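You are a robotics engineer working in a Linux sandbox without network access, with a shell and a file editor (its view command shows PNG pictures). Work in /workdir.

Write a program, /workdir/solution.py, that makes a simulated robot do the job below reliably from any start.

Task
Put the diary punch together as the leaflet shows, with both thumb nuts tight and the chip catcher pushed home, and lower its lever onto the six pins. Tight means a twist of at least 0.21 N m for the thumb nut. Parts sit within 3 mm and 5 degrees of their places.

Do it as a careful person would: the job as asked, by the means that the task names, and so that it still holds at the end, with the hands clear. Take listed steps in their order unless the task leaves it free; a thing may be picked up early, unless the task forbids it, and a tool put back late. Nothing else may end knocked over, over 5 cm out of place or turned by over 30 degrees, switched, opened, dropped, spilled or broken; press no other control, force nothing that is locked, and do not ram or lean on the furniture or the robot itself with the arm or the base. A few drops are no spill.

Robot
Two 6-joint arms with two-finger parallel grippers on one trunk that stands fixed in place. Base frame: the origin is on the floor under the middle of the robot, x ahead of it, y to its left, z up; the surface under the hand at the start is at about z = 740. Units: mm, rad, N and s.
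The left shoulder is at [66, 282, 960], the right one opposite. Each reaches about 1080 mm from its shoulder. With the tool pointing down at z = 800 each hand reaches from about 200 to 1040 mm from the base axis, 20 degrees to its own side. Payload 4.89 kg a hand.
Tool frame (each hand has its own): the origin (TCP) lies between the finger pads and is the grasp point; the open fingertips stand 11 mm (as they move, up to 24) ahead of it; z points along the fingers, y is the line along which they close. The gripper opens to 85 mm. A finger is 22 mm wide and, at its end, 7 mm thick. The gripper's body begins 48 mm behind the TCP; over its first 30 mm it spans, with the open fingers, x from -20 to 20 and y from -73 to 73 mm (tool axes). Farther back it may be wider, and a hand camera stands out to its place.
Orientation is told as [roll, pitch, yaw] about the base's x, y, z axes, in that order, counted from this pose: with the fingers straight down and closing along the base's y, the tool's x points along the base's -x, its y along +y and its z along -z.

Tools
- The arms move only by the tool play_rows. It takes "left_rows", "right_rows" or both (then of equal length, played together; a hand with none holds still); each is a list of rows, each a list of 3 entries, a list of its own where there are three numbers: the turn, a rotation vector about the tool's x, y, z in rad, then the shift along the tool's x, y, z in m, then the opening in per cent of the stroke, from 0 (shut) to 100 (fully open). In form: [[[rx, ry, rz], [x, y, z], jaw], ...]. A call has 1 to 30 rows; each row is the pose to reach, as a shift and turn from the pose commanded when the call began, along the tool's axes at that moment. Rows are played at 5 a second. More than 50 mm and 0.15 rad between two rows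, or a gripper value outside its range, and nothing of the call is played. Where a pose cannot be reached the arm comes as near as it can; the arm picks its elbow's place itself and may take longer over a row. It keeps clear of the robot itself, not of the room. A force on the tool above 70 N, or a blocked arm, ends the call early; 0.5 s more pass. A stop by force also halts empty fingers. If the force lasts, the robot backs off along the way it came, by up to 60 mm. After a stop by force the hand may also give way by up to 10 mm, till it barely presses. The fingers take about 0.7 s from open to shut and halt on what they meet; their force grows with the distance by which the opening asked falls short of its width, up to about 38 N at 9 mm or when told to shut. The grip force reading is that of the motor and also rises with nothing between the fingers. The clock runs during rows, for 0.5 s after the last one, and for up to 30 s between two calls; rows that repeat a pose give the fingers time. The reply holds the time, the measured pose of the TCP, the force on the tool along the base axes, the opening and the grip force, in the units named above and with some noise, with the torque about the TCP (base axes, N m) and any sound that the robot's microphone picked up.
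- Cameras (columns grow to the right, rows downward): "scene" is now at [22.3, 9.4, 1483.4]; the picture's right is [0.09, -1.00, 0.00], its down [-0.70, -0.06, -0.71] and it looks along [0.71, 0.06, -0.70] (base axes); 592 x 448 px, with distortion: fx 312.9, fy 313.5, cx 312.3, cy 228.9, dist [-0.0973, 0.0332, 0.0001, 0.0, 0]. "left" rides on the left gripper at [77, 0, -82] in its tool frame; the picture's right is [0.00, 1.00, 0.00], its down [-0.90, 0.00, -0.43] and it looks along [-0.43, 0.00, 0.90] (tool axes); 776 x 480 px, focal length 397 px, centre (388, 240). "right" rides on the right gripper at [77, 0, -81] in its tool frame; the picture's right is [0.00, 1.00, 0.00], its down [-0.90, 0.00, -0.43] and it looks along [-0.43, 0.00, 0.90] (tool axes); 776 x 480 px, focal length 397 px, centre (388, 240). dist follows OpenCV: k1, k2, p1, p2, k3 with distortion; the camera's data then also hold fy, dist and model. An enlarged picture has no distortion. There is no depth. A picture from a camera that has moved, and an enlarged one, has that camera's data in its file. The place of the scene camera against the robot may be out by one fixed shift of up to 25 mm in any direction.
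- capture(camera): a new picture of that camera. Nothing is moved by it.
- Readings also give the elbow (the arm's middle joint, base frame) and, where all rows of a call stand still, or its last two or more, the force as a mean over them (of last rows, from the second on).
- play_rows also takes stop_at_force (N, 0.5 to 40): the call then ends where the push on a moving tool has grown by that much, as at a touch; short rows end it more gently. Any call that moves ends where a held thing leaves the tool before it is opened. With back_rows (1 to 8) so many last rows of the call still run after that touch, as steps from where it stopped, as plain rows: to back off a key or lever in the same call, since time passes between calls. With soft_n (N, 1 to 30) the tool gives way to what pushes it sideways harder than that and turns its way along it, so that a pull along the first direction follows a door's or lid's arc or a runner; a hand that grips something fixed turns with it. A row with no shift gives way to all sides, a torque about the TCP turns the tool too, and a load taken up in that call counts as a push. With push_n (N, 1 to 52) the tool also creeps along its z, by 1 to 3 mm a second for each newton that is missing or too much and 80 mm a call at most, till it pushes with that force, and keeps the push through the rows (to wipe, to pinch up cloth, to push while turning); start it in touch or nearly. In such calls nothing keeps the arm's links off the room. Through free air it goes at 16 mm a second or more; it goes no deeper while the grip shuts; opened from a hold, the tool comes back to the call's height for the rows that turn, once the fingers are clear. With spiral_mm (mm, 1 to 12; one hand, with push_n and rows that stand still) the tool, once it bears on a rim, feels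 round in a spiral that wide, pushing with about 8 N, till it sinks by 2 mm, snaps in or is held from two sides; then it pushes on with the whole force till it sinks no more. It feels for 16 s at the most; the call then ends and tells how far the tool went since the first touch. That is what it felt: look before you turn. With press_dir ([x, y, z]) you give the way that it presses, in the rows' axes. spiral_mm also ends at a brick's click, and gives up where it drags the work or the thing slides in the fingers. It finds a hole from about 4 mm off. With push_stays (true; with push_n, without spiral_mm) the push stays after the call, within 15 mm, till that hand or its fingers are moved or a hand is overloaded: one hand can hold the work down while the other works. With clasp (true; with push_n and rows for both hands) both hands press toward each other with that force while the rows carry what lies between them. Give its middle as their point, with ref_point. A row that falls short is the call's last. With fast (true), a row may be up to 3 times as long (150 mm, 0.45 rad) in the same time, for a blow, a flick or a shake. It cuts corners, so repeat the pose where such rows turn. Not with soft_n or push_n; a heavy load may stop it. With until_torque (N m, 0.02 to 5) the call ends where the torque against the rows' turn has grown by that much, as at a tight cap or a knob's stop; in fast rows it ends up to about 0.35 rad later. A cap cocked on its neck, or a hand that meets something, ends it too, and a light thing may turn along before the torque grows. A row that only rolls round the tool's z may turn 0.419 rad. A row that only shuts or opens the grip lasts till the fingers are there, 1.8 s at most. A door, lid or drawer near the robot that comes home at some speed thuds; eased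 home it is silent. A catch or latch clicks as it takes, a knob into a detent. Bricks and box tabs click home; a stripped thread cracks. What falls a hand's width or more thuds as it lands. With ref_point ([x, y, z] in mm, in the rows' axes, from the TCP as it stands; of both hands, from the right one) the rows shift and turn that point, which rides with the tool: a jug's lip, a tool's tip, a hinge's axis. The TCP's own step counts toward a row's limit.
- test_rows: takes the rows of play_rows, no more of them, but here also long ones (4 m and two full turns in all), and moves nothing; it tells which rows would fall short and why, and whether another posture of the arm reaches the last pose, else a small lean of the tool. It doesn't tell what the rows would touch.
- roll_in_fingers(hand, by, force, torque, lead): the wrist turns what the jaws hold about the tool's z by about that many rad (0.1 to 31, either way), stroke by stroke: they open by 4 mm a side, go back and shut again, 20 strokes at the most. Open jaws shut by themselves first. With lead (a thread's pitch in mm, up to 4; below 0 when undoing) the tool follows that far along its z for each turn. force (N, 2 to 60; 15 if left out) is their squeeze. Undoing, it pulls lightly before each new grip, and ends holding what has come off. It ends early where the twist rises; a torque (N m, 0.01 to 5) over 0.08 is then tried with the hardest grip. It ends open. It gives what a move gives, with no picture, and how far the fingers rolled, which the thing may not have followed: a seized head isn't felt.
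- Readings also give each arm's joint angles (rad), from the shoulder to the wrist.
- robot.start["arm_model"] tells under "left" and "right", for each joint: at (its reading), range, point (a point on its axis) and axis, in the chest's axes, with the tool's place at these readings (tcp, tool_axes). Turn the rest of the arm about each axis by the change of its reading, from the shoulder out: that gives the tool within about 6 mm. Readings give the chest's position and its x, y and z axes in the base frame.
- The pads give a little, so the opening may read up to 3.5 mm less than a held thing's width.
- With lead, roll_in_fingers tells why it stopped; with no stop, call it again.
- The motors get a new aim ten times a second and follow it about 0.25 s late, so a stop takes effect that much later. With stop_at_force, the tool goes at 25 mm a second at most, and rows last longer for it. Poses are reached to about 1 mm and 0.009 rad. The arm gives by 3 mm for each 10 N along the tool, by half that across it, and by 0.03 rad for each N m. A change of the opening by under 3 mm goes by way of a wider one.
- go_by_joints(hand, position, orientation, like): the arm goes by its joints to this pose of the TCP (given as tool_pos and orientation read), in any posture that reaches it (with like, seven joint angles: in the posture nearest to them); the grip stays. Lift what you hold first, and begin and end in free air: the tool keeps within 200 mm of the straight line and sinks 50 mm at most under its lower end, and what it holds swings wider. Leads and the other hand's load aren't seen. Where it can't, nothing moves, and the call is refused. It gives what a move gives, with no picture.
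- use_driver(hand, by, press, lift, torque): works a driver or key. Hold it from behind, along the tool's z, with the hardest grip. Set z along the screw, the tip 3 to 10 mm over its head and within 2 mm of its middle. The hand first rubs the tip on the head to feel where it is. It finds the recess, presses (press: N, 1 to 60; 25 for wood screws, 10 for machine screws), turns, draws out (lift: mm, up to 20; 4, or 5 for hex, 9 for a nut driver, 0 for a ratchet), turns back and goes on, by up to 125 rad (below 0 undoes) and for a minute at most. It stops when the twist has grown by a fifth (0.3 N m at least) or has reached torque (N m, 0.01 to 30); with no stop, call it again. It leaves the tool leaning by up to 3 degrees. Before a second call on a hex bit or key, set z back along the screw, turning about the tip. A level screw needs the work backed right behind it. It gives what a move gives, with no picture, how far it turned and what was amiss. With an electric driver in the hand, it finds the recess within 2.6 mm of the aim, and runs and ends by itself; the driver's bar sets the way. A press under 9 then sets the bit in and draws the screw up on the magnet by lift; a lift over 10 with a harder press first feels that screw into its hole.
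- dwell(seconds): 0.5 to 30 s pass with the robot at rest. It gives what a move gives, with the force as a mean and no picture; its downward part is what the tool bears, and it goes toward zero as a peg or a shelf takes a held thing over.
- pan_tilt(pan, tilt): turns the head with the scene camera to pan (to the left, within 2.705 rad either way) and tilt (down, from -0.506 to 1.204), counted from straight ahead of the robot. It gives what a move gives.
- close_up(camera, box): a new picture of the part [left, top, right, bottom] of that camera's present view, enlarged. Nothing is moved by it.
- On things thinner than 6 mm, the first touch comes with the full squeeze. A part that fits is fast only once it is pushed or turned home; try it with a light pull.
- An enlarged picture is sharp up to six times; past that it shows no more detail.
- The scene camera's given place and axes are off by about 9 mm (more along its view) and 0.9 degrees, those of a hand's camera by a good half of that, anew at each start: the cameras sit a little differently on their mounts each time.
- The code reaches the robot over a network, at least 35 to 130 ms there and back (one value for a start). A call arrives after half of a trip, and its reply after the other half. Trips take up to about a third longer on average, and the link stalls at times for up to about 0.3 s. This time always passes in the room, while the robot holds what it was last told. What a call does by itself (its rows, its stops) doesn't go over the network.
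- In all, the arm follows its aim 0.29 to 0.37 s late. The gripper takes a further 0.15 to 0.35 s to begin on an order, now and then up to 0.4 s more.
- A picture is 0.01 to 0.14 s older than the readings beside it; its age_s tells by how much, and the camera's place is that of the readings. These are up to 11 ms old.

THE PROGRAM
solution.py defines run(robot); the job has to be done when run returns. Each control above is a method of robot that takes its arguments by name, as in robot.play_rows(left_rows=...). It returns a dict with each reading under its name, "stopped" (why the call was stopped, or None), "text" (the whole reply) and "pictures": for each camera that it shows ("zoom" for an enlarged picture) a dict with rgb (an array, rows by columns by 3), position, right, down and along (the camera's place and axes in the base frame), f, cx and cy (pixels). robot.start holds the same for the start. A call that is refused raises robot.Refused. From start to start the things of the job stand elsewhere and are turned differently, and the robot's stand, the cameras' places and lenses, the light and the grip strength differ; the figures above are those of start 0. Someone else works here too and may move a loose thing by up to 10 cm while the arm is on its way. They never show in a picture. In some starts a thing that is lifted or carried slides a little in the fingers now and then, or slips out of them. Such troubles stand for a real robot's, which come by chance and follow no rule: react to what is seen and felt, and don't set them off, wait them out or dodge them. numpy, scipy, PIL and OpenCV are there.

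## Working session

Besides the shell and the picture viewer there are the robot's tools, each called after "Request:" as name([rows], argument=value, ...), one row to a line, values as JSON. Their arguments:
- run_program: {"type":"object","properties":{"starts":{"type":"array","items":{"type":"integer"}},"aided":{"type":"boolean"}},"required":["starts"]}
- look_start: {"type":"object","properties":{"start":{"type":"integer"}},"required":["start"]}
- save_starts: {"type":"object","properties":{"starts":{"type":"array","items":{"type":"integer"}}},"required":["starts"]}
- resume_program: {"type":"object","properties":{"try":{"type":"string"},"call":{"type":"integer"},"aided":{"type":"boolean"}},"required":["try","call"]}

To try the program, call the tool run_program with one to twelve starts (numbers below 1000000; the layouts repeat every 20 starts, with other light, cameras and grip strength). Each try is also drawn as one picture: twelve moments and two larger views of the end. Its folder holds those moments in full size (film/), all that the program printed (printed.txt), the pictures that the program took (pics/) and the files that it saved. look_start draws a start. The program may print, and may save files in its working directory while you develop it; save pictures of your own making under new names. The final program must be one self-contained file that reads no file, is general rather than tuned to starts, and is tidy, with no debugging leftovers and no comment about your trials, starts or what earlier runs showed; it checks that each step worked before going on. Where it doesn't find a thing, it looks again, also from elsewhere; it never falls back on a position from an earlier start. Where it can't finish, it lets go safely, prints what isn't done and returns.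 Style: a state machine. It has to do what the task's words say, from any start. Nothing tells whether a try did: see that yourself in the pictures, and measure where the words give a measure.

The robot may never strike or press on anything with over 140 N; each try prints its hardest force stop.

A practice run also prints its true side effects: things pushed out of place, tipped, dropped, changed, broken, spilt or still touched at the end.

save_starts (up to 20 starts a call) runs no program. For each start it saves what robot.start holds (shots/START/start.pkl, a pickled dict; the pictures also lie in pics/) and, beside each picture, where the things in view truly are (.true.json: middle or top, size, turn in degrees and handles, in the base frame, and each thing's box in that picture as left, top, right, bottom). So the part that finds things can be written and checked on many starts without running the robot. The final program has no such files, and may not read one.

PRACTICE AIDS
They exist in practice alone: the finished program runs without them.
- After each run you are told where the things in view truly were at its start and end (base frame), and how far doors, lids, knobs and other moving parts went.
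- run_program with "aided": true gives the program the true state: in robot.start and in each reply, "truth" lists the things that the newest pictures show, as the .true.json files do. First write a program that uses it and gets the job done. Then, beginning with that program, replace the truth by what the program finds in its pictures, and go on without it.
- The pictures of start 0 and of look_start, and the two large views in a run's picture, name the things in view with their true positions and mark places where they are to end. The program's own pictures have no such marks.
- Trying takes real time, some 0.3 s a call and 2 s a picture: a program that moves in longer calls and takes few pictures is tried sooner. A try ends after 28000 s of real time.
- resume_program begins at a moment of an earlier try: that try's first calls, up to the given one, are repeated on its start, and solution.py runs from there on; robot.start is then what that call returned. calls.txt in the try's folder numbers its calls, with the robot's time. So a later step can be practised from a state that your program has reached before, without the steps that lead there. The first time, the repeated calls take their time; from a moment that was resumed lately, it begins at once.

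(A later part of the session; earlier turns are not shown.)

```bash
cd /workdir; cat src/c_view.py src/d_sight.py
```

```text
# --------------------------------------------------------------------------
# Pictures
# --------------------------------------------------------------------------

def given_pose(picture):
    axes = np.array([picture['right'], picture['down'], picture['along']]).T
    return pose(picture['position'], Rotation.from_matrix(axes).as_matrix())


def box_corners(xs, ys, zs):
    return np.array(list(product(xs, ys, zs)), float)


def fingertip(width):
    """How far ahead of the TCP the fingers end at this opening."""
    return np.sqrt(57.0 ** 2 - (width / 2 - 5) ** 2) - 32.5


def gripper_solids(width):
    """Convex pieces of the gripper at this opening, in the tool's frame."""
    half, tip = width / 2, fingertip(width)
    solids = []
    for side in (1, -1):
        root = box_corners((-12, 12), (side * half, side * (half + 14)), (tip - 38,))
        end = box_corners((-11, 11), (side * half, side * (half + 8)), (tip,))
        joint = box_corners((-20, 20), (side * (half + 2), side * (half + 32)), (tip - 52, tip - 38))
        body = box_corners((-20, 20), (side * 6, side * 73), (-60,))
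        solids += [np.vstack([root, end]), np.vstack([joint, body])]
    return solids


class View:
    """A picture with its camera. A hand's camera is placed by that hand's tool."""

    def __init__(self, picture, arm=None):
        self.rgb = cv2.GaussianBlur(picture['rgb'].astype(np.float32), (0, 0), 0.6)
        self.focal = np.array([picture['f'], picture.get('fy', picture['f'])])
        self.centre = np.array([picture['cx'], picture['cy']]) - 0.5
        self.radial = tuple(picture.get('dist', (0, 0)))[:2]
        self.clear = np.ones(self.rgb.shape[:2], np.uint8)
        self.believed = arm.tool @ arm.mount if arm else given_pose(picture)
        self.camera = self.believed
        if arm:
            for solid in gripper_solids(arm.width):
                self.cover(place(arm.tool, solid))

    @property
    def eye(self):
        return self.camera[:3, 3]

    def pixels(self, points):
        seen = (np.asarray(points, float) - self.eye) @ self.camera[:3, :3]
        flat = seen[..., :2] / np.maximum(seen[..., 2:], 1.0)
        if any(self.radial):
            square = np.minimum((flat ** 2).sum(-1, keepdims=True), 4.0)
            flat = flat * (1 + self.radial[0] * square + self.radial[1] * square ** 2)
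        return flat * self.focal + self.centre

    def scale(self, point):
        """Pixels to the mm at this point."""
        return self.focal[0] / max((point - self.eye) @ self.camera[:3, 2], 1.0)

    def cover(self, solid):
        """Leaves out of account what lies behind this convex solid."""
        corners = np.clip(self.pixels(solid), -2e4, 2e4)
        cv2.fillConvexPoly(self.clear, cv2.convexHull(np.round(corners).astype(np.int32)), 0)

    def without(self, solids):
        view = copy(self)
        view.clear = self.clear.copy()
        for solid in solids:
            view.cover(solid)
        return view

    @staticmethod
    def sample(image, pixels, method=cv2.INTER_LINEAR):
        pixels = np.clip(pixels, -1e4, 1e4).astype(np.float32)
        return cv2.remap(image, pixels[..., 0], pixels[..., 1], method)

    def shows(self, pixels):
        return self.sample(self.clear, pixels, cv2.INTER_NEAREST) > 0

    def colours(self, points):
        return self.sample(self.rgb, self.pixels(points)[None])[0]


# --------------------------------------------------------------------------
# What the things look like
# --------------------------------------------------------------------------

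def bevelled(xs, ys, zs, bevel):
    spans = np.array([xs, ys, zs], float)
    return np.vstack([box_corners(*(spans + np.outer(1 - axis, (bevel, -bevel)))) for axis in np.eye(3)])


def cylinder(radius, zs, at=(0, 0), corners=20):
    angles = np.linspace(0, 2 * np.pi, corners, endpoint=False)
    return np.array([(at[0] + radius * np.cos(angle), at[1] + radius * np.sin(angle), z)
                     for z in zs for angle in angles])


def any_colour(colours):
    return colours / 2


def any_hue(colours):
    return 100 * np.diff(np.log(colours + 15))


def blueness(colours):
    return colours[..., 2] - colours[..., 1]


def redness(colours):
    return colours[..., 0] - colours[..., 1]


def yellowness(colours):
    return 100 * np.log((colours[..., 1] + 15) / (colours[..., 2] + 15))


def darkness(colours):
    return -80 * np.log(colours.mean(-1) + 15)


def lightness(colours):
    return -darkness(colours)


def blackness(colours):
    """High for black, and low for any colour, even where it lies in deep shadow."""
    red, green, blue = np.moveaxis(colours, -1, 0)
    hue = (np.minimum(red, blue) - green) / (colours.mean(-1) + 15)
    return 0.6 * colours.min(-1) - 0.8 * colours.max(-1) + 100 * hue


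@dataclass
class Thing:
    """A thing's looks.

    `outlines`: pairs of convex solids and a shade that is higher within their joint
    outline than outside it, or just differs if it is a vector. The first one is searched
    for from above, at the height `level`, within `margin` of it or else on the `face`.
    `least_support`: the share of each outline that a picture has to bear out.
    `tint`: a test of the face's colour, given against the picture's brightness.
    `least_shade`: from where on the first outline's shade tells it from the table.
    `rest`: its pose on a level floor, if it does not stand on its underside.
    """
    name: str
    outlines: list
    least_support: tuple
    level: float = 0.0
    yaws: tuple = (0.0,)
    grain: float = 1.0
    margin: float = 0.0
    face: np.ndarray = None
    tint: callable = None
    least_shade: float = 0.0
    rest: np.ndarray = field(default_factory=pose)

    def roughly(self):
        return replace(self, least_support=0.75 * np.array(self.least_support))


def holes(bore, level, at_studs):
    return ([cylinder(bore, [level], (0, y)) for y in PIN_HOLES_Y]
            + [cylinder(bore + 1.2, [at_studs], (0, y)) for y in (-STUD_Y, STUD_Y)])


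def bar(name, thickness, bore, tint):
    top = box_corners(BAR_SIDES, BAR_ENDS, [thickness])
    face = box_corners((-11, -8, 8, 11), np.linspace(-87, 87, 13), [thickness])
    return Thing(name, [(holes(bore, thickness, thickness), darkness), ([top], any_colour)], (0.3, 0.6),
                 level=thickness, yaws=np.radians(np.arange(-90, 90, 2)), grain=1.25, face=face, tint=tint)


def tipped_bar(thickness, tipping):
    """The pose of a bar that has been tipped by this turn vector, and touches a level floor."""
    about_middle = pose(axes=turn(tipping)) @ pose(-Z * thickness / 2)
    return shifted(about_middle, -Z * place(about_middle, box_corners(BAR_SIDES, BAR_ENDS, (0, thickness)))[:, 2].min())


def on_its_side(thing, solids, shade):
    face = box_corners([BAR_SIDES[1]], np.linspace(-87, 87, 13), [thing.level / 2])
    return replace(thing, outlines=[(solids, shade)], least_support=(0.7,), level=np.ptp(BAR_SIDES), margin=8,
                   face=face, rest=tipped_bar(thing.level, -Y * np.pi / 2))


def guide_face(xs, soles, arch):
    """Three flat pieces: a face of the pin guide that shows its two feet."""
    return [box_corners(xs, ys, zs) for ys, zs in (((-92, -63), soles), ((-64, 64), arch), ((63, 92), soles))]


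PUNCH_SOLIDS = [bevelled((-125.2, 100.2), (-100.2, 100.2), (-0.5, PLATE_TOP), 1),
                bevelled((TUNNEL_MOUTH, 80.2), (-96.2, 96.2), (0, BLOCK_TOP), 0.4),
                bevelled((52.2, 78), (20.4, 31.9), (0, 112.7), 2),
                bevelled((52.2, 78), (-31.9, -20.4), (0, 112.7), 2)]
PUNCH = Thing('punch', [
    (PUNCH_SOLIDS, blueness),
    ([box_corners((-7.6, 7.6), (-62, 62), [BLOCK_TOP])], darkness),
    ([cylinder(4.2, [6.5], (-112.3, y)) for y in (-88.2, 88.2)], redness)],
    (0.6, 0, 0), level=15, yaws=np.radians(np.arange(-42, 43, 3)), grain=4, margin=30)
TUNNEL_WALLS = [box_corners((TUNNEL_MOUTH - 1, 80), ys, zs) for ys, zs in (
    ((-96, 96), (29, BLOCK_TOP)), ((-96, -61), (PLATE_TOP, BLOCK_TOP)), ((61, 96), (PLATE_TOP, BLOCK_TOP)))]
STUDS = [cylinder(4, (BLOCK_TOP, STUD_TOP), (0, y)) for y in (-STUD_Y, STUD_Y)]
OPEN_LEVER = [place(pose(HINGE, turn(Y * LEVER_OPEN)), box_corners(xs, ys, (-12, 12)))
              for xs, ys in (((-205, 0), (-13, 13)), ((-74, -56), (-58, 58)))]
LEVER = Thing('lever', [([cylinder(11, (140, 200)) @ turn(-Y * np.pi / 2).T], blackness)], (0.5,))
CATCHER = Thing('chip catcher', [
    ([bevelled((-33.2, 33.2), (-60.3, 60.3), (-0.5, 21.2), 2.8),
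      bevelled((-55, -25), (-9, 9), (2, 19.5), 1.7)], redness)],
    (0.55,), level=12, yaws=np.radians(np.arange(-180, 180, 5)), grain=2, margin=12)
DIE = bar('die plate', DIE_THICK, 2.8, lambda colour: colour.mean() < 1.1)
GUIDE = bar('pin guide', GUIDE_THICK, 3.15, lambda colour: colour.mean() >= 1.1)
DIE_ON_EDGE = on_its_side(DIE, [box_corners(BAR_SIDES, BAR_ENDS, (0, DIE_THICK))], darkness)
GUIDE_ON_SIDE = on_its_side(GUIDE, guide_face(BAR_SIDES[1:], (0, GUIDE_THICK), (GUIDE_FOOT, GUIDE_THICK)), lightness)
GUIDE_ON_BACK = replace(GUIDE, rest=tipped_bar(GUIDE_THICK, Y * np.pi), outlines=[
    (holes(3.15, GUIDE_FOOT, 0), darkness), (guide_face(BAR_SIDES, [0], [GUIDE_FOOT]), any_colour)])
NUT = Thing('thumb nut', [
    ([cylinder(13.6, (5, NUT_HEIGHT), corners=36)], blackness),
    ([cylinder(4.4, [NUT_HEIGHT])], darkness)],
    (0.5, 0.15), level=11, margin=9, face=cylinder(6.3, [NUT_HEIGHT]),
    tint=lambda colour: colour[1] < 1.4 * colour[2])
LYING_NUT = replace(NUT, least_support=(0.45, 0, 0), least_shade=-40, outlines=NUT.outlines + [
    ([cylinder(8.2, (0, 4.5))], yellowness)])
PIN = Thing('pin', [
    ([cylinder(5.4, (PIN_LENGTH - PIN_HEAD + 0.5, PIN_LENGTH - 0.4))], yellowness),
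    ([cylinder(5.7, [PIN_LENGTH - 0.4])], any_colour)],
    (0.4, 0.6), level=PIN_LENGTH - PIN_HEAD / 2, grain=0.75, margin=6, face=cylinder(3, [PIN_LENGTH]),
    tint=lambda colour: colour[1] > 0.6 * colour[0] and colour[1] > 1.1 * colour[2])
PIN_SHAFT = [np.vstack([cylinder(1.6, [0]), cylinder(3, (2, 15))]), cylinder(4.8, (17, 35))]
HELD_PIN = replace(PIN, least_support=(0.15, 0.25, 0.2), outlines=[
    PIN.outlines[0], ([cylinder(5.5, [PIN_LENGTH - 0.2])], lightness), (PIN_SHAFT, any_colour)])
LYING_PIN = replace(PIN, least_support=(0.4, 0.4), least_shade=55, outlines=[
    PIN.outlines[0], (PIN_SHAFT + PIN.outlines[0][0], any_hue)])


# --------------------------------------------------------------------------
# Finding and measuring them
# --------------------------------------------------------------------------

SLANT_SPREAD = (4, 4, 8, 0.12, 0.12, 0.08)


def top_view(view, middle, half, grain):
    """The picture laid out flat on a level square. Gives its points, colours and what is seen."""
    steps = np.arange(-half, half + grain, grain)
    points = middle + np.stack([*np.meshgrid(steps, steps), np.zeros((len(steps),) * 2)], -1)
    pixels = view.pixels(points)
    return points, view.sample(view.rgb, pixels), view.shows(pixels)


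def stencil(solids, yaw, grain, size):
    mask = np.zeros((2 * size + 1,) * 2, np.uint8)
    for solid in solids:
        corners = (solid @ turn(Z * yaw).T)[:, :2] / grain + size
        cv2.fillConvexPoly(mask, cv2.convexHull(np.round(16 * corners).astype(np.int32)), 1, shift=4)
    return mask


def spot(view, thing, middle, half, most=4):
    """Rough poses of things like this one that stand on a level square, best first."""
    solids, shade = thing.outlines[0]
    solids = [place(thing.rest, solid) for solid in solids]
    points, colours, seen = top_view(view, middle + Z * thing.level, half, thing.grain)
    if not seen.any():
        return []
    shades = shade(colours)
    shades = np.where(seen, shades - np.median(shades[seen]), 0).astype(np.float32)
    size = int((np.linalg.norm(np.vstack(solids)[:, :2], axis=1).max() + 10 + thing.margin) / thing.grain)

    padded = (fft.next_fast_len(len(shades) + size, real=True),) * 2
    plain, squared = fft.rfft2(shades, padded), fft.rfft2(shades ** 2, padded)

    def means(mask, *spectra):
        kernel = fft.rfft2(mask[::-1, ::-1].astype(np.float32) / int(mask.sum()), padded)
        kept = slice(size, size + len(shades))
        return [fft.irfft2(spectrum * kernel, padded)[kept, kept] for spectrum in spectra]

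    best, best_yaw = np.zeros_like(shades), np.zeros_like(shades)
    for yaw in thing.yaws:
        inside = stencil(solids, yaw, thing.grain, size)
        if thing.margin:
            window = cv2.distanceTransform(1 - inside, cv2.DIST_L2, 3) * thing.grain < thing.margin
        else:
            window = stencil([place(thing.rest, thing.face)], yaw, thing.grain, size)
        level, square = means(window, plain, squared)
        scatter = np.sqrt(np.maximum(square - level ** 2, 0) + SHADE_NOISE ** 2)
        balance = float(np.sqrt(inside.sum() / (window.sum() - inside.sum())))
        likeness = (means(inside, plain)[0] - level) * balance / scatter
        best_yaw[likeness > best] = yaw
        best = np.maximum(best, likeness)
    found = []
    while len(found) < most and best.max() > 0.45:
        peak = np.unravel_index(best.argmax(), best.shape)
        found.append(upright(points[peak] - Z * thing.level, best_yaw[peak]) @ thing.rest)
        best[np.linalg.norm(points - points[peak], axis=-1) < 22] = 0
    return found


def trace(view, frame, solids):
    """Points of the solids on their joint outline in a picture, with its outward normals."""
    points, normals, borders = [], [], []
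    for solid in solids:
        pixels = view.pixels(place(frame, solid))
        order = cv2.convexHull(pixels.astype(np.float32), returnPoints=False)[:, 0]
        corners, pixels = solid[order], pixels[order]
        sides = np.roll(pixels, -1, 0) - pixels
        outward = unit(sides[:, ::-1] * (1, -1))
        ends = np.concatenate([[0], np.cumsum(np.linalg.norm(sides, axis=1))])
        along = np.linspace(0, ends[-1], int(np.clip(ends[-1] / 3, 16, 300)), endpoint=False) + 0.01
        side = np.clip(np.searchsorted(ends, along) - 1, 0, len(sides) - 1)
        share = (along - ends[side]) / np.maximum(np.diff(ends)[side], 1e-6)
        points.append(corners[side] + share[:, None] * (np.roll(corners, -1, 0) - corners)[side])
        normals.append(outward[side])
        borders.append((outward, (outward * pixels).sum(1)))
    points, normals = np.vstack(points), np.vstack(normals)
    outside = view.pixels(place(frame, points)) + 1.5 * normals
    free = view.shows(outside[None])[0]
    for outward, offsets in borders:
        free &= (outside @ outward.T > offsets).any(1)
    return points[free], normals[free]


def nearby_edges(view, pixels, normals, shade, reach):
    """Where the picture has an edge within `reach` pixels along each normal, and how strong."""
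    step = max(reach / 12, 0.5)
    offsets = step * np.arange(-round(reach / step) - 3, round(reach / step) + 4)
    lines = pixels[:, None] + offsets[:, None] * normals[:, None]
    colours = view.sample(view.rgb, lines)
    drop = shade(colours[:, :-4]) - shade(colours[:, 4:])
    if drop.ndim > 2:
        drop = np.linalg.norm(drop, axis=-1)
    seen = view.shows(lines)
    drop, offsets = drop * (seen[:, :-4] & seen[:, 4:]), offsets[2:-2]
    peaks = (drop[:, 1:-1] >= drop[:, :-2]) & (drop[:, 1:-1] >= drop[:, 2:])
    merit = drop[:, 1:-1] * peaks * (1 - 0.5 * (offsets[1:-1] / offsets[-1]) ** 2)
    rows, best = np.arange(len(drop)), merit.argmax(1) + 1
    before, peak, after = drop[rows, best - 1], drop[rows, best], drop[rows, best + 1]
    offset = offsets[best] + step * np.clip((after - before) / (2 * (2 * peak - before - after) + 1e-6), -1, 1)
    return pixels + offset[:, None] * normals, merit.max(1)


@dataclass
class Sighting:
    """A measured pose, with the share of each outline that the pictures bear out."""
    thing: Thing
    frame: np.ndarray
    support: list
    mount_error: np.ndarray = None

    def __bool__(self):
        return bool(np.all(np.greater_equal(self.support, self.thing.least_support)))


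def measure(views, thing, guess, spread, reach, pivot=None, calibrate=False):
    """Fits a thing's outlines to the edges in the pictures.

    `spread`: how far off the guess may be along and about its own axes, or those of
    `pivot`. `reach`: how far from their places the edges are looked for. With
    `calibrate` the way that the camera sits on its mount is fitted too.
    """
    pivot = guess if pivot is None else pivot
    from_pivot = inverse(pivot) @ guess
    spread = np.concatenate([spread, MOUNT_SPREAD if calibrate else []])
    state = np.zeros(len(spread))

    def frame_at(state):
        change = state * spread
        if calibrate:
            for view in views:
                view.camera = view.believed @ nudge(change[6:])
        return pivot @ nudge(change[:6]) @ from_pivot

    def misses(state):
        frame = frame_at(state)
        return np.concatenate([((view.pixels(place(frame, points)) - edges) * normals).sum(1) / scale
                               for view, scale, points, normals, edges in matches])

    for reach in np.geomspace(reach, 1.0, 5):
        frame, matches, strengths, owners = frame_at(state), [], [], []
        for view in views:
            scale = view.scale(place(frame, Z * thing.level))
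            for number, (solids, shade) in enumerate(thing.outlines):
                points, normals = trace(view, frame, solids)
                if len(points):
                    edges, strength = nearby_edges(view, view.pixels(place(frame, points)), normals,
                                                   shade, max(reach * scale, 2.0))
                    matches.append((view, scale, points, normals, edges))
                    strengths.append(strength)
                    owners += [number] * len(points)
        if not matches:
            return Sighting(thing, guess, [0.0] * len(thing.outlines))
        strengths, owners = np.concatenate(strengths), np.array(owners)
        for _ in range(3):
            miss = misses(state)
            slopes = np.array([misses(state + 1e-3 * axis) - miss for axis in np.eye(len(state))]) / 1e-3
            weights = np.clip(strengths / 12, 0, 1) ** 2 / (1 + (miss / (0.3 * reach)) ** 2) / reach ** 2
            state = state - np.linalg.solve((slopes * weights) @ slopes.T + np.eye(len(state)),
                                            (slopes * weights) @ miss + state)
    scales = np.concatenate([np.full(len(points), scale) for _, scale, points, _, _ in matches])
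    borne_out = (np.abs(misses(state)) < 0.3 + 0.6 / scales) & (strengths > 5)
    support = [borne_out[owners == number].sum() / max((owners == number).sum(), 16)
               for number in range(len(thing.outlines))]
    return Sighting(thing, frame_at(state), support, nudge((state * spread)[6:]) if calibrate else None)


def best_sighting(views, thing, guesses, spread, reach, pivot=None):
    """The pose that the pictures bear out best, or None."""
    sightings = [measure(views, thing, guess, spread, reach, pivot) for guess in guesses]
    best = max(filter(None, sightings), key=lambda sighting: sum(sighting.support), default=None)
    return best.frame if best else None


def resting_near(view, thing, guess):
    """The pose of a thing that rests near this guess and as high, or None."""
    return best_sighting([view], thing, [guess], (4, 4, 0.3, 0, 0, 0.08), 5, pose(guess[:3, 3]))


def has_tint(view, thing, frame):
    if thing.tint is None:
        return True
    brightness = np.median(view.rgb.mean(-1)[view.clear > 0])
    return thing.tint(np.median(view.colours(place(frame, thing.face)), 0) / brightness)


def all_standing(view, thing, middle, most):
    """The poses of all such things that the picture shows on a level round `middle`."""
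    frames = [resting_near(view, thing, guess) for guess in spot(view, thing, middle, 260, most)]
    return [frame for frame in frames if frame is not None and has_tint(view, thing, frame)]


def flat_things(view, looks, middle):
    """Rough poses of the floor under things with these looks. They may lie on the edge of another."""
    slants = [pose(axes=turn(0.25 * way)) for way in (0 * X, X, -X, Y, -Y)]
    for thing, height in product(looks, (0, 20, 40)):
        for guess in spot(view, thing, middle + Z * height, 260, 2):
            if has_tint(view, thing, guess):
                floor = guess @ inverse(thing.rest)
                guesses = [floor @ slant @ thing.rest for slant in slants]
                frame = best_sighting([view], thing.roughly(), guesses, SLANT_SPREAD, 7, floor)
                if frame is not None:
                    yield frame @ inverse(thing.rest)


def flat_pose(views, looks, floor):
    """The pose of what lies about here, by the look that the pictures bear out best, or None."""
    sightings = [measure(views, thing, floor @ upright((0, 0, 0), yaw) @ thing.rest, SLANT_SPREAD, 6, floor)
                 for thing in looks for yaw in (0, np.pi)]
    best = max(filter(None, sightings), key=lambda sighting: np.mean(sighting.support), default=None)
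    return best.frame if best else None


def patches(view, thing, point):
    """What has the shade of a round thing's widest piece and, as far off as `point`, its size.

    Gives how well each pixel suits, and the middles of the patches, the likeliest first.
    """
    solids, shade = thing.outlines[0]
    width = 2 * solids[0][:, 0].max() * view.scale(point)
    weights = np.clip((shade(view.rgb) - thing.least_shade) / 20, 0, 1) * view.clear
    disc = cv2.getStructuringElement(cv2.MORPH_ELLIPSE, (2 * round(width / 9) + 1,) * 2)
    mask = ndimage.binary_fill_holes(cv2.morphologyEx(np.uint8(weights > 0), cv2.MORPH_CLOSE, disc))
    mask = cv2.morphologyEx(np.uint8(mask), cv2.MORPH_OPEN, disc)
    _, labels, stats, middles = cv2.connectedComponentsWithStats(mask)
    extent = np.maximum(stats[:, cv2.CC_STAT_WIDTH], stats[:, cv2.CC_STAT_HEIGHT])
    mass = np.bincount(labels.ravel(), weights.ravel()) * (extent < 2.8 * width) / width ** 2
    likeliest = [label for label in np.argsort(-np.minimum(mass, 1)) if mass[label] > 0.15]
    return np.float32(np.isin(labels, likeliest) * (0.5 + 0.5 * weights)), middles[likeliest]


def round_things(view, thing, middle):
    """Where the lines of sight to what may be such round things meet the level of `middle`."""
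    rays = [view.camera[:3, :3] @ (*((pixel - view.centre) / view.focal), 1)
            for pixel in patches(view, thing, middle)[1]]
    return [view.eye + ray * (middle[2] - view.eye[2]) / ray[2] for ray in rays if ray[2] < -0.5]


def tilted(thing, point, axis):
    """The pose of a round thing with its widest piece at this point, and its y downhill."""
    downhill = unit(axis * axis[2] - Z)
    return pose(point - thing.level * axis, np.array([np.cross(downhill, axis), downhill, axis]).T)


def round_pose(views, thing, near):
    """The pose of a round thing over about this point of the table, however it lies, or None."""
    steps, heights = np.arange(-40, 41, 1.5), np.arange(-20, 81, 1.5)
    points = near + box_corners(steps, steps, heights).reshape(len(steps), -1, 3)
    votes = sum(view.sample(patches(view, thing, near)[0], view.pixels(points)) for view in views)
    radius = thing.outlines[0][0][0][:, 0].max()
    votes = ndimage.gaussian_filter(votes.reshape(len(steps), len(steps), -1) ** 3, radius / 2, mode='constant')
    point = points.reshape(-1, 3)[votes.argmax()]
    guesses = [tilted(thing, point, turn(Z * yaw) @ turn(Y * tilt) @ Z)
               for tilt in np.linspace(0.01, np.pi - 0.01, 9)
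               for yaw in np.linspace(0, 2 * np.pi, int(28 * np.sin(tilt)) + 1, endpoint=False)]
    frame = best_sighting(views, thing, guesses, (2, 2, 3, 0.1, 0.1, 0.1), 4, pose(point))
    if frame is None:
        return None
    point = place(frame, Z * thing.level)
    if frame[2, 2] < UPRIGHT:
        return tilted(thing, point, frame[:3, 2])
    return best_sighting(views, thing, [pose(point - Z * thing.level)], (2, 2, 2, 0, 0, 0), 3)
```

```bash
cd /workdir; cat src/e_parts.py src/f_bench.py
```

```text
# --------------------------------------------------------------------------
# The parts and their seats
# --------------------------------------------------------------------------

@dataclass
class Grasp:
    """A way for the right hand to hold a part."""
    tool: np.ndarray            # in the part's frame
    width: float
    opening: float
    cost: float = 0.0


@dataclass(eq=False)
class Part:
    """A kind of loose part, and how it is handled."""
    thing: Thing
    bulk: np.ndarray
    grasps: list
    touch: float                # the force at which it counts as having met something
    count: int = 1
    floor: float = 0.0          # how high over the table it is kept
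    turns: tuple = (0.0,)       # about its z, that leave it the same
    mirrored: bool = True       # whether the left hand's grasps mirror the right one's
    watched: bool = True        # whether the hand's camera can see it on the way down
    when_held: Thing = None
    other_looks: tuple = ()     # when it has rolled over

    def grasps_for(self, arm):
        if arm.side < 0 or not self.mirrored:
            return self.grasps
        return [replace(grasp, tool=MIRROR @ grasp.tool @ MIRROR) for grasp in self.grasps]

    def surroundings(self, frame):
        """Corners of a box round the part, to enlarge a picture to."""
        low, high = self.bulk.min(0) - 12, self.bulk.max(0) + 12
        return place(frame, box_corners(*zip(low, high)))


def pinching(point, lean=0.0, yaw=0.0):
    axes = tool_axes(-lean, yaw)
    return pose(point - PINCH * axes[:, 2], axes)


def bar_bulk(thickness):
    return box_corners(BAR_SIDES, np.linspace(*BAR_ENDS, 9), (0, thickness))


CATCHER_PART = Part(CATCHER, box_corners((-55, -11, 33), np.linspace(-60, 60, 5), (0, 21)),
                    [Grasp(pinching((-48.5, 0, 11), lean=0.3), 18, 36)], touch=15)
DIE_PART = Part(DIE, bar_bulk(DIE_THICK),
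                [Grasp(pinching((0, y, 6), yaw=np.pi / 2), 30, 40, 2.5 * abs(y)) for y in (0, -16, 16)],
                touch=6, floor=DIE_REST, turns=(0, np.pi), other_looks=(DIE_ON_EDGE,))
GUIDE_PART = Part(GUIDE, bar_bulk(GUIDE_THICK),
                  [Grasp(pinching((0, y, z), yaw=np.pi / 2), 30, 40, 2.5 * abs(y) + z)
                   for y in (0, -16, 16) for z in (10, 18.5)],
                  touch=6, turns=(0, np.pi), other_looks=(GUIDE_ON_SIDE, GUIDE_ON_BACK))
NUT_PART = Part(NUT, cylinder(14, (0, NUT_HEIGHT)), [Grasp(pinching((0, 0, 12), 0.3, 0.5), NUT_WIDTH, NUT_OPENING)],
                touch=4, count=2, turns=np.arange(-1.5, 1.6, 0.25))
PIN_PART = Part(PIN, cylinder(6.5, (0, PIN_LENGTH)), [Grasp(pinching((0, 0, 39), 0.35, np.pi / 2), 12, 28)],
                touch=3, count=6, floor=PIN_IN_RACK, when_held=HELD_PIN)
PARTS = (CATCHER_PART, DIE_PART, GUIDE_PART, NUT_PART, PIN_PART)


def righting(part, frame):
    """How a bar that has rolled over is put right: steps of a way to hold it and a pose to let it go in.

    From its side it is tipped so far that it settles on its underside. From its back
    it is stood on end, and taken again by the other face.
    """
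    thickness = part.thing.level
    middle = Z * (thickness + GUIDE_FOOT * (part is GUIDE_PART)) / 2

    def step(roll, above, lean, width, tipping):
        grasps = [Grasp(pose(middle, turn(Y * roll)) @ pinching((0, y, above), lean, np.pi / 2), width, width + 10, abs(y))
                  for y in (0, -20, 20)]
        held = replace(part, grasps=grasps, mirrored=False, watched=False)
        return held, upright(BAR_PLACE, np.pi) @ tipped_bar(thickness, tipping)

    if frame[2, 2] > -0.7:
        return [step(np.pi / 2, 10, 0, 2 * (thickness - middle[2]), -0.7 * Y)]
    return [step(np.pi, 4, np.pi / 4, 30, -X * np.pi / 2), step(0, 2, np.pi / 4, 30, 0 * X)]


@dataclass(eq=False)
class Stray:
    """How a round part that has fallen over is stood up again.

    It is taken as it lies and laid on the free table. From there a hand that leans
    far over takes it anew, in a way that lets it be put in upright.
    """
    standing: Part
    fallen: Part
    laid: Part
    laid_at: np.ndarray         # in the punch's frame

    def stages(self, frame, punch):
        """The poses that it is put down in. Turning it from its head to its side takes room."""
        laid, middle = punch @ self.laid_at, pose(Z * self.laid.thing.level)
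        on_its_head = laid @ middle @ pose(axes=turn(-X * np.pi / 2)) @ inverse(middle)
        if lies_near(frame, laid):
            return []
        if frame[2, 2] < -0.9 and gap(frame, on_its_head)[0] > 45:
            return [on_its_head, laid]
        return [laid]


def lies_near(frame, goal):
    """Whether a round part lies about here, and points about this way."""
    return frame is not None and gap(frame, goal)[0] < 45 and frame[:3, 2] @ goal[:3, 2] > 0.9


def across(downhill, along, lean, spin=0.0):
    """A grasp across a tilted round part. At a lean of 90 degrees it stands square to its axis."""
    return pinching((0, downhill, along), lean, np.pi / 2) @ upright((0, 0, 0), spin)


def endwise_grasps(length, downhill):
    """Grasps by the two ends, for a part that lies along a wall."""
    return [Grasp(across(downhill, length / 2, np.pi / 2, spin + skew) @ pose(X * aside),
                  length, length + 11, 14 + 10 * abs(skew) + abs(aside))
            for spin, skew, aside in product((-np.pi / 2, np.pi / 2), np.arange(-3, 4) / 10, np.arange(-3, 4) * 2.5)
            if abs(aside) + abs(skew) * length / 2 < 11.5]


def also_leaning(grasps):
    """These grasps, and the same with the fingers tipped onto one corner or the other."""
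    def tipped(grasp, way):
        tip = fingertip(grasp.width) * Z
        onto_corner = pose(tip + 3 * way * X, turn(-0.5 * way * Y)) @ pose(-tip - 11 * way * X)
        return replace(grasp, tool=grasp.tool @ onto_corner)

    return grasps + [tipped(grasp, way) for grasp in grasps for way in (-1, 1)]


def stray(part, lying, grasps, leaning_grasp, axis_height, rise):
    laid = replace(part, thing=lying, grasps=[leaning_grasp], turns=(0.0,), mirrored=False,
                   when_held=part.when_held or part.thing)
    fallen = replace(laid, grasps=grasps, turns=np.arange(8) * np.pi / 4, watched=False)
    return Stray(part, fallen, laid, tilted(lying, ROUND_PLACE + Z * axis_height, unit((-0.63, 0.78, rise))))


def stray_pin():
    leaning = Grasp(across(-6.9, 38.8, 0.61), 12, 26)
    grasps = [Grasp(across(-0.8, along, np.pi / 2, spin + skew) @ pose(Y * aside), 11 if along > 40 else 9, 24,
                    abs(along - 41) / 8 + 15 * abs(skew) + abs(aside))
              for spin, along, skew, aside in product((0, np.pi), (41, 46, 31, 22, 13), (0, -0.3, 0.3), (0, -4, 4))]
    grasps = also_leaning(grasps) + endwise_grasps(PIN_LENGTH, 1.9) + [leaning]
    return stray(PIN_PART, LYING_PIN, grasps, leaning, 6.0, 0.04)


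def stray_nut():
    leaning = Grasp(across(-1.2, 12, 0.61), NUT_WIDTH, NUT_OPENING)
    grasps = [Grasp(across(1, along, np.pi / 2, spin), NUT_WIDTH, NUT_OPENING, abs(along - 11.5))
              for spin, along in product((0, np.pi), (11.5, 5, 18))]
    upside_down = [Grasp(across(1, 4.6, 2.18), NUT_WIDTH, NUT_OPENING),
                   Grasp(across(0, 10, np.pi), NUT_WIDTH, NUT_OPENING)]
    grasps = also_leaning(grasps) + endwise_grasps(NUT_HEIGHT, 1.0) + upside_down
    return stray(NUT_PART, LYING_NUT, grasps, leaning, 13.3, 0.0)


STRAY_PIN, STRAY_NUT = stray_pin(), stray_nut()


@dataclass(eq=False)
class Seat:
    """Where a part is to end, after a last straight run along `way`."""
    part: Part
    frame: np.ndarray
    way: np.ndarray
    run: float
    slack: float = 3.0          # how far short of the end it may stay
    walls: tuple = ()           # solids that hide some of it there
    tried: bool = False         # whether a part has been brought to it yet

    def before(self, distance):
        return shifted(self.frame, -distance * self.way)

    def short_by(self, frame):
        return (self.frame[:3, 3] - frame[:3, 3]) @ self.way

    def holds(self, frame):
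        if frame is None:
            return False
        short = self.short_by(frame)
        aside, askew = gap(self.before(short), frame)
        return -3 < short < self.slack and aside < 3 and askew < np.radians(5)

    def find(self, view):
        """The part's pose, if the picture shows it in this seat or on its last run."""
        views, thing = [view.without(self.walls)], self.part.thing
        spread = (*(1 + 3 * np.abs(self.frame[:3, :3].T @ self.way)), 0, 0, 0.01)
        frame = best_sighting(views, thing, [self.frame], spread, 4)
        if not self.holds(frame):
            guesses = [self.before(distance) for distance in np.arange(0, self.run + 4, 4)]
            frame = best_sighting(views, thing, guesses, spread, 4)
        on_its_run = replace(self, slack=self.run + 4).holds(frame)
        return frame if on_its_run else None


@dataclass(eq=False)
class Hold:
    """A part in a hand."""
    part: Part
    arm: Arm
    grasp: Grasp
    offset: np.ndarray          # its pose in the tool's frame
    origin: np.ndarray          # where it was taken from

    @property
    def frame(self):
        return self.arm.tool @ self.offset

    def tool_for(self, frame):
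        return frame @ inverse(self.offset)

    def is_gripped(self):
        return abs(self.arm.width - self.grasp.width) < 5.5

    def check(self):
        if not self.is_gripped():
            raise Setback('the %s is not between the fingers' % self.part.thing.name)

    def follow_slide(self):
        """Looks whether the part has slid or tilted between the pads, and allows for it."""
        self.check()
        views = [self.arm.look(self.part.surroundings(self.frame))]
        thing, pads = self.part.when_held or self.part.thing, self.arm.tool @ pose(Z * PINCH)
        spread = (3, 0.3, 3, 0.005, 0.1, 0.005)
        seen = best_sighting(views, thing, [self.frame], spread, 6, pads)
        if seen is None:
            slides = [nudge((x, 0, z, 0, tilt, 0)) for x, z, tilt in product((-6, 0, 6), (0, 6), (-0.2, 0, 0.2))]
            guesses = [pads @ slide @ inverse(pads) @ self.frame for slide in slides]
            seen = best_sighting(views, thing, guesses, spread, 4, pads)
        if seen is not None:
            distance, angle = gap(seen, self.frame)
            if distance > 1.5 or angle > np.radians(3):
                self.offset = inverse(self.arm.tool) @ seen


# --------------------------------------------------------------------------
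# Getting about, looking and handling
# --------------------------------------------------------------------------

# Distance, pitch and the left hand's yaw of the views that things are looked at in.
CALIBRATION_VIEWS = ((320, 0.1, 0), (270, 0.15, -1.5), (270, -0.65, -0.2), (280, -0.1, 0.7))
SEAT_VIEWS = ((230, -0.4, 0), (220, 0.1, 0), (220, -0.2, -1.2))
STRAY_VIEWS = ((230, 0, 1.3), (230, 0, 0), (230, -0.1, -1.4))
# Places round the punch to look over, with the left hand's yaw.
SEARCH_PLACES = ((-35, 230, 0), (-35, -230, 0), (-170, 0, 0), (0, 260, -1.0), (0, -260, -1.0),
                 (0, -40, -1.3), (-140, 380, 0), (-140, -380, 0))
TABLE_SPAN = (-260, 240)        # ahead of the punch's middle, as far as a hand reaches


class Obstacle:
    """A convex solid, as a hand that comes from above meets it."""

    def __init__(self, solid):
        corners = cv2.convexHull(solid[:, :2].astype(np.float32))[:, 0]
        self.outward = unit((np.roll(corners, -1, 0) - corners)[:, ::-1] * (1, -1))
        self.offsets = (self.outward * corners).sum(1)
        self.top = solid[:, 2].max() - 1.5

    def room(self, points):
        """How far those points stay out of it that are lower than its top."""
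        low = points[points[:, 2] < self.top, :2]
        return (low @ self.outward.T - self.offsets).max(1).min(initial=np.inf)


def hand_points(opening):
    """Points on the fingers, the gripper's body and its camera, in the tool's frame."""
    half, tip = opening / 2, fingertip(opening)
    fingers = [box_corners((-11, 0, 11), (-half - thick, -half, half, half + thick), [tip - back])
               for back, thick in ((0, 8), (16, 11), (38, 32))]
    return np.vstack(fingers + [box_corners((-20, 20), np.linspace(-73, 73, 7), [-48]),
                                CAMERA_AT + box_corners((-15, 15), (-25, 0, 25), [0])])


class Bench:
    """The two hands at the table, and what they know of it."""

    def __init__(self, robot):
        self.robot = robot
        self.arms = [Arm(robot, 'right'), Arm(robot, 'left')]
        self.working = None
        self.hold = None
        self.punch = None
        self.rack = []
        self.loose = defaultdict(list)
        self.last_seen = {}
        self.seated = []
        self.bumps = []

    # Getting about

    def raised(self, tool, height=TRAVEL_HEIGHT):
        table = TABLE_Z if self.punch is None else self.punch[2, 3]
        return shifted(tool, Z * max(0, table + height - tool[2, 3]))

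    def corner(self, tool, other):
        """The way between two poses keeps in front of the lever from here on, if the first lies behind it."""
        if self.punch is None or tool[0, 3] <= self.punch[0, 3]:
            return tool
        ahead, aside, _ = tool[:3, 3] - self.punch[:3, 3]
        nearest = np.sign(aside) * min(abs(aside), LEVER_BERTH)
        passing = np.median([aside, nearest, other[1, 3] - self.punch[1, 3]])
        return shifted(tool, (-ahead, passing - aside, 0))

    def beyond(self, points, foot):
        """How far these points reach through a wall that leans back from a line across the table."""
        ahead, _, height = (points - self.punch[:3, 3]).T
        return np.max(ahead - foot - LEANING_BACK * height)

    def way_to(self, arm, target, height=TRAVEL_HEIGHT):
        start, end = (arm.within_reach(self.raised(tool, height)) for tool in (arm.aim, target))
        way = [start, self.corner(start, end), self.corner(end, start), end, target]
        if abs(tool_yaw(start) - tool_yaw(end)) > 2.4:
            way.insert(2, pose(blend(way[1], way[2], 0.5)[:3, 3] - 60 * X, tool_axes()))
        elif gap(start, end)[0] < 90:
            del way[1:3]
        return way

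    def travel(self, arm, target, height=TRAVEL_HEIGHT):
        """Takes a hand to a pose over the top of all that stands on the table."""
        if self.working not in (arm, None):
            self.park(self.working)
        self.working = arm
        arm.move(*self.way_to(arm, target, height))

    def park(self, arm):
        arm.opening = STROKE
        arm.move(*self.way_to(arm, pose((540, arm.side * 430, 1000), tool_axes())))
        self.working = None

    def nearer_arm(self, point):
        return max(self.arms, key=lambda arm: arm.spare_reach(pose(point, tool_axes())))

    # Looking

    def look_at(self, arm, point, distance, pitch, yaw, around=None):
        """A picture of a point; from farther back where the reach is short or the lever in the way."""
< truncated lines 342-350 >
...raise Setback('the %s hand cannot reach a place to look from' % arm.name)

    def calibrate(self, arm):
        """Measures the punch, and with it how this hand's camera sits on its mount."""
        views = []
        for viewpoint in CALIBRATION_VIEWS:
            views.append(self.look_at(arm, place(self.punch, (-15, 0, 20)), *viewpoint))
            if len(views) == 1:
                guesses = spot(views[0], PUNCH, self.punch[:3, 3], 300, 1)
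                if not guesses:
                    raise Setback('the punch is not where the head saw it')
                self.punch = guesses[0]
        sighting = measure(views, PUNCH, self.punch, (10, 10, 5, 0, 0, 0.05), 14, calibrate=True)
        if not sighting:
            raise Setback('the %s hand does not make out the punch' % arm.name)
        arm.mount = arm.mount @ sighting.mount_error
        self.punch = sighting.frame

    def on_table(self, point):
        return np.array([point[0], point[1], self.punch[2, 3]])

    def is_in_reach(self, point):
        return TABLE_SPAN[0] < point[0] - self.punch[0, 3] < TABLE_SPAN[1]

    def on_the_punch(self):
        """Solids round the open lever and the parts that are in place on top."""
        return ([place(self.punch, solid) for solid in OPEN_LEVER]
                + [place(seat.frame, seat.part.bulk) for seat in self.seated if seat.part is not CATCHER_PART])

    def overview(self, point, yaw):
        """A picture of the table round a point, and its middle."""
        point = self.on_table((min(point[0], self.punch[0, 3]), point[1]))
        return self.look_at(self.nearer_arm(point), point, 380, 0.2, yaw), point

    def overviews(self, part):
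        """Overviews of more and more of the table, from where such a part was last seen."""
        last = self.last_seen.get(part, self.punch)[:3, 3]
        places = [(place(self.punch, (x, y, 0)), yaw) for x, y, yaw in SEARCH_PLACES]
        places.sort(key=lambda entry: np.linalg.norm(entry[0] - last))
        return (self.overview(point, yaw) for point, yaw in [(last, 0)] + places)

    def note_loose(self, part, view, middle):
        found = all_standing(view, part.thing, middle + Z * part.floor, part.count + 3)
        known = [old for old in self.loose[part] if all(gap(old, new)[0] > 15 for new in found)]
        self.loose[part] = found + known

    def note_rack(self):
        """The rack is known from the pins that stand in it."""
        if self.loose[PIN_PART]:
            pins = np.array([frame[:2, 3] for frame in self.loose[PIN_PART]], np.float32)
            middle, size, angle = cv2.minAreaRect(pins)
            corners = cv2.boxPoints((middle, tuple(side + 2 * RACK_MARGIN for side in size), angle))
            self.rack = [np.array([self.on_table(corner) + Z * RACK_TOP for corner in corners])]

    def obstacles(self):
        """All that is known to stand on the table, and the table itself."""
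        table = box_corners((-900, 900), (-900, 900), [0])
        solids = [place(self.punch, solid) for solid in PUNCH_SOLIDS + STUDS + [table]]
        solids += [place(frame, part.bulk) for part in PARTS for frame in self.loose[part]]
        return [Obstacle(solid) for solid in solids + self.on_the_punch() + self.rack]

    def next_loose(self, part):
        """Where such a part was last seen; if nowhere, the table is looked over for it."""
        self.loose[part].sort(key=lambda frame: gap(frame, self.punch)[0])
        self.last_seen[part] = self.loose[part].pop(0) if self.loose[part] else self.recover_flat(part)
        return self.last_seen[part]

    def three_views(self, point, around):
        arm = self.nearer_arm(point)
        return [self.look_at(arm, point, *viewpoint, around) for viewpoint in STRAY_VIEWS]

    def search_flat(self, part):
        """Looks the table over for a flat part, which may lie at a slant or have rolled over."""
        looks = (part.thing, *part.other_looks)
        for view, middle in self.overviews(part):
            for floor in flat_things(view, looks, middle):
                if self.is_in_reach(floor[:3, 3]):
                    views = self.three_views(floor[:3, 3] + 20 * Z, part.surroundings(floor))
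                    frame = flat_pose(views, looks, floor)
                    if frame is not None:
                        self.last_seen[part] = frame
                        return frame
        raise Setback('no loose %s is to be seen' % part.thing.name)

    def recover_flat(self, part):
        """Finds a flat part, and turns it the right way up if it is not."""
        frame = self.search_flat(part)
        if frame[2, 2] < RIGHT_WAY_UP:
            for held, goal in righting(part, frame):
                frame = self.shift(held, frame, self.punch @ goal)
            self.last_seen[part] = frame
            frame = self.search_flat(part)
        if frame[2, 2] < RIGHT_WAY_UP:
            raise Setback('the %s has not come the right way up' % part.thing.name)
        return frame

    def measure_round(self, thing, point):
        """The pose of a round thing about here, seen from three sides, or None."""
        point = self.on_table(point)
        views = self.three_views(point + 20 * Z, point + box_corners((-55, 55), (-55, 55), (0, 40)))
        return round_pose([view.without(self.on_the_punch()) for view in views], thing, point)

    def search_stray(self, stray):
        """Looks the table over for a round part, however it lies."""
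        thing, ruled_out = stray.fallen.thing, []
        for view, middle in self.overviews(stray.standing):
            for point in round_things(view.without(self.on_the_punch()), thing, middle + Z * RACK_TOP):
                is_new = all(np.linalg.norm(point - other) > 25 for other in ruled_out)
                if is_new and self.is_in_reach(point):
                    frame = self.measure_round(thing, point)
                    if frame is not None:
                        self.last_seen[stray.standing] = frame
                        return frame
                    ruled_out.append(point)
        raise Setback('no loose %s is to be seen' % thing.name)

    def examine(self, seats, from_here=False):
        """Where each seat's part is seen to be. Looks from elsewhere too while one is amiss."""
        around = np.vstack([seat.part.surroundings(seat.frame) for seat in seats])
        middle = around.mean(0) + 20 * Z
        arm = self.working if from_here else self.nearer_arm(middle)
        frames = dict.fromkeys(seats)
        for viewpoint in [None] * from_here + list(SEAT_VIEWS):
            view = self.look_at(arm, middle, *viewpoint, around) if viewpoint else arm.look(around)
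            for seat in seats:
                frame = None if seat.holds(frames[seat]) else seat.find(view)
                frames[seat] = frames[seat] if frame is None else frame
            if all(seat.holds(frames[seat]) for seat in seats):
                break
        return frames

    # Handling

    def choose_grasp(self, part, found, goal):
        """The hand, the part's turn and the grasp that leave the most reach and room."""
        obstacles = self.obstacles()
        leaflet = LEAFLET_FOOT + max(0, self.beyond(place(found, part.bulk), LEAFLET_FOOT))

        def merit(arm, frame, grasp):
            pick, put = frame @ grasp.tool, goal @ grasp.tool
            lean = max(np.arccos(np.clip(-tool[2, 2], -1, 1)) for tool in (pick, put))
            if lean > 1.2:
                return -1000 * lean
            reach = min(arm.spare_reach(self.raised(tool)) for tool in (pick, put))
            wrung = max(abs(tool_yaw(tool)) for tool in (pick, put))
            hand = place(pick, hand_points(grasp.opening))
            room = min(obstacle.room(hand) for obstacle in obstacles)
            bumps = sum(np.dot(gap(pick, bump), (0.15, 2)) < 1 for bump in self.bumps)
            own_side = arm.side * (found[1, 3] - self.punch[1, 3]) > 0
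            return (3 * min(reach, 20) - 100 * max(wrung - 2.5, 0) + 30 * own_side - 4 * gap(pick, put)[1]
                    + 10 * np.clip(room - 1.5, -8, 0) + np.clip(room, 0, 10) - 40 * bumps
                    - 2 * max(self.beyond(hand, leaflet), 0) - 30 * lean - grasp.cost)

        return max(((arm, found @ upright((0, 0, 0), yaw), grasp) for arm in self.arms
                    for yaw in part.turns for grasp in part.grasps_for(arm)), key=lambda option: merit(*option))

    def sight_again(self, part, frame, walls):
        if not part.watched:
            return frame
        view = self.working.look(part.surroundings(frame)).without(walls)
        frame = resting_near(view, part.thing.roughly(), frame)
        if frame is None:
            raise Setback('the %s is no longer where it was seen' % part.thing.name)
        return frame

    def take(self, part, found, seat):
        """Closes a hand on a part, in a way that suits this seat."""
        arm, frame, grasp = self.choose_grasp(part, found, seat.frame)
        closing = (frame @ grasp.tool)[:3, 1]
        up = unit(Z - closing * closing[2])
        arm.opening = grasp.opening
        top = place(frame, part.bulk)[:, 2].max() - self.punch[2, 3]
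        self.travel(arm, shifted(frame @ grasp.tool, 60 * up), max(TRAVEL_HEIGHT, top + 55))
        frame = self.sight_again(part, frame, seat.walls)
        tool = frame @ grasp.tool
        arm.move(shifted(tool, 45 * up))
        if arm.feel(-45 * up, 6) and arm.tool[2, 3] > tool[2, 3] + 2:
            self.bumps.append(tool)
            raise Setback('the fingers met something on the way to the %s' % part.thing.name)
        if gap(self.sight_again(part, frame, seat.walls), frame)[0] > 3:
            raise Setback('the %s has been moved' % part.thing.name)
        arm.grip(0)
        left_free = change_of(inverse(arm.tool) @ tool) * (1, 0, 1, 0, 1, 0)
        self.hold = Hold(part, arm, grasp, nudge(left_free) @ inverse(grasp.tool), frame)
        self.hold.check()

    def carry(self, frame):
        """Lifts what is held and takes it to a pose, no higher than the things near its way need."""
        hold, arm = self.hold, self.hold.arm
        arm.move(shifted(arm.aim, 40 * Z), step=15)
        hold.check()
        target = hold.tool_for(frame)
        load = np.vstack([place(hold.offset, hold.part.bulk), hand_points(arm.width)])
        obstacles = [obstacle for obstacle in self.obstacles() if obstacle.top < self.punch[2, 3] + TRAVEL_HEIGHT]
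        for height in np.linspace(50, TRAVEL_HEIGHT, 13):
            way = self.way_to(arm, target, height)
            swept = np.vstack([place(tool, load) for tool in arm.rows_to(way[:-1], 12, 0.1)])
            swept = swept[len(load) * (len(arm.rows_to(way[:1], 12, 0.1)) - 1):]
            if min(obstacle.room(swept - CLEARANCE * Z) for obstacle in obstacles) > CLEARANCE:
                break
        arm.move(*way, step=25)

    def line_up(self, seat):
        """Holds the part just before the start of its last run."""
        hold = self.hold
        start = hold.tool_for(seat.before(seat.run + 4))
        hold.arm.move(shifted(start, Z * (hold.arm.aim[2, 3] - start[2, 3])), shifted(start, 6 * Z), step=10)
        if seat.way @ Z:
            hold.arm.move(start, step=10)
            hold.arm.settle(start, hold.offset[:3, 3])
        else:
            hold.arm.settle(shifted(start, 6 * Z), hold.offset[:3, 3])
            hold.arm.feel(-10 * Z, 3, step=3)
            hold.arm.move(shifted(hold.arm.aim, 1.5 * Z))
        hold.check()

    def push_home(self, seat):
        """Runs the part in by feel, round in a spiral if it catches on a rim. Backs off if it stays out."""
        hold, start = self.hold, self.hold.arm.aim
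        hold.arm.feel(seat.way * (seat.short_by(hold.frame) + 6), hold.part.touch, step=3)
        if seat.short_by(hold.frame) > seat.slack and seat.way @ Z:
            hold.arm.search_hole(1.7 * hold.part.touch, 4)
        hold.check()
        is_home = seat.short_by(hold.frame) <= seat.slack
        if not is_home:
            hold.arm.move(start, step=5, free=False)
        return is_home

    def put_in(self, seat):
        """Brings what is held before its seat, looks how it is held, and runs it in. Tries twice."""
        for _ in range(2):
            self.carry(shifted(seat.before(seat.run), 25 * Z - 32 * self.punch[:3, 0]))
            self.hold.follow_slide()
            seat.tried = True
            self.line_up(seat)
            if self.push_home(seat):
                return
        raise Setback('the %s does not go in' % seat.part.thing.name)

    def let_go(self, opening=None):
        """Opens the working hand and draws it back along its fingers."""
        arm, hold, self.hold = self.working, self.hold, None
        arm.grip(opening or hold.grasp.opening)
        arm.move(shifted(arm.aim, -55 * arm.aim[:3, 2]), step=20)

    def seen_at(self, seat):
        """The pose of a part that has been left in this seat or short of it, or None."""
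        return self.examine([seat])[seat] if seat.tried else None

    def fit(self, seat, part):
        """Brings a part into its seat and sees that it is there."""
        there = self.seen_at(seat)
        if not seat.holds(there):
            if there is None:
                self.take(part, self.next_loose(part), seat)
                self.put_in(seat)
            else:
                self.take(seat.part, there, seat)
                self.push_home(seat)
            self.let_go()
            if not seat.holds(self.examine([seat], from_here=True)[seat]):
                raise Setback('the %s is not seen in its place' % seat.part.thing.name)
        self.seated.append(seat)

    def lower(self, most):
        """Lowers what is held till it rests on something."""
        self.hold.arm.feel(-most * Z, self.hold.part.touch, step=3)

    def set_down(self, frame):
        """Puts what is held down at this pose, by feel, and lets go."""
        seat = Seat(self.hold.part, frame, -Z, run=RACK_TOP - PIN_IN_RACK)
        self.carry(seat.before(40))
        self.line_up(seat)
        self.lower(seat.run + 10)
        self.let_go()

    def shift(self, part, frame, goal):
        """Takes a part from one pose and puts it down in another, which it gives."""
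        self.take(part, frame, Seat(part, goal, -Z, run=0))
        self.set_down(goal)
        return goal

    def free_the_hand(self):
        """After a setback: puts back what is held, or else down where it is, and lets go."""
        arm = self.working
        if self.hold and self.hold.is_gripped():
            with suppress(Setback, self.robot.Refused):
                self.set_down(self.hold.origin)
                return
        if self.hold and self.hold.is_gripped():
            with suppress(Setback, self.robot.Refused):
                self.lower(arm.tool[2, 3] - self.punch[2, 3])
        if arm:
            with suppress(Setback, self.robot.Refused):
                self.let_go(float(np.clip(arm.width + 12, arm.opening, STROKE)))
```

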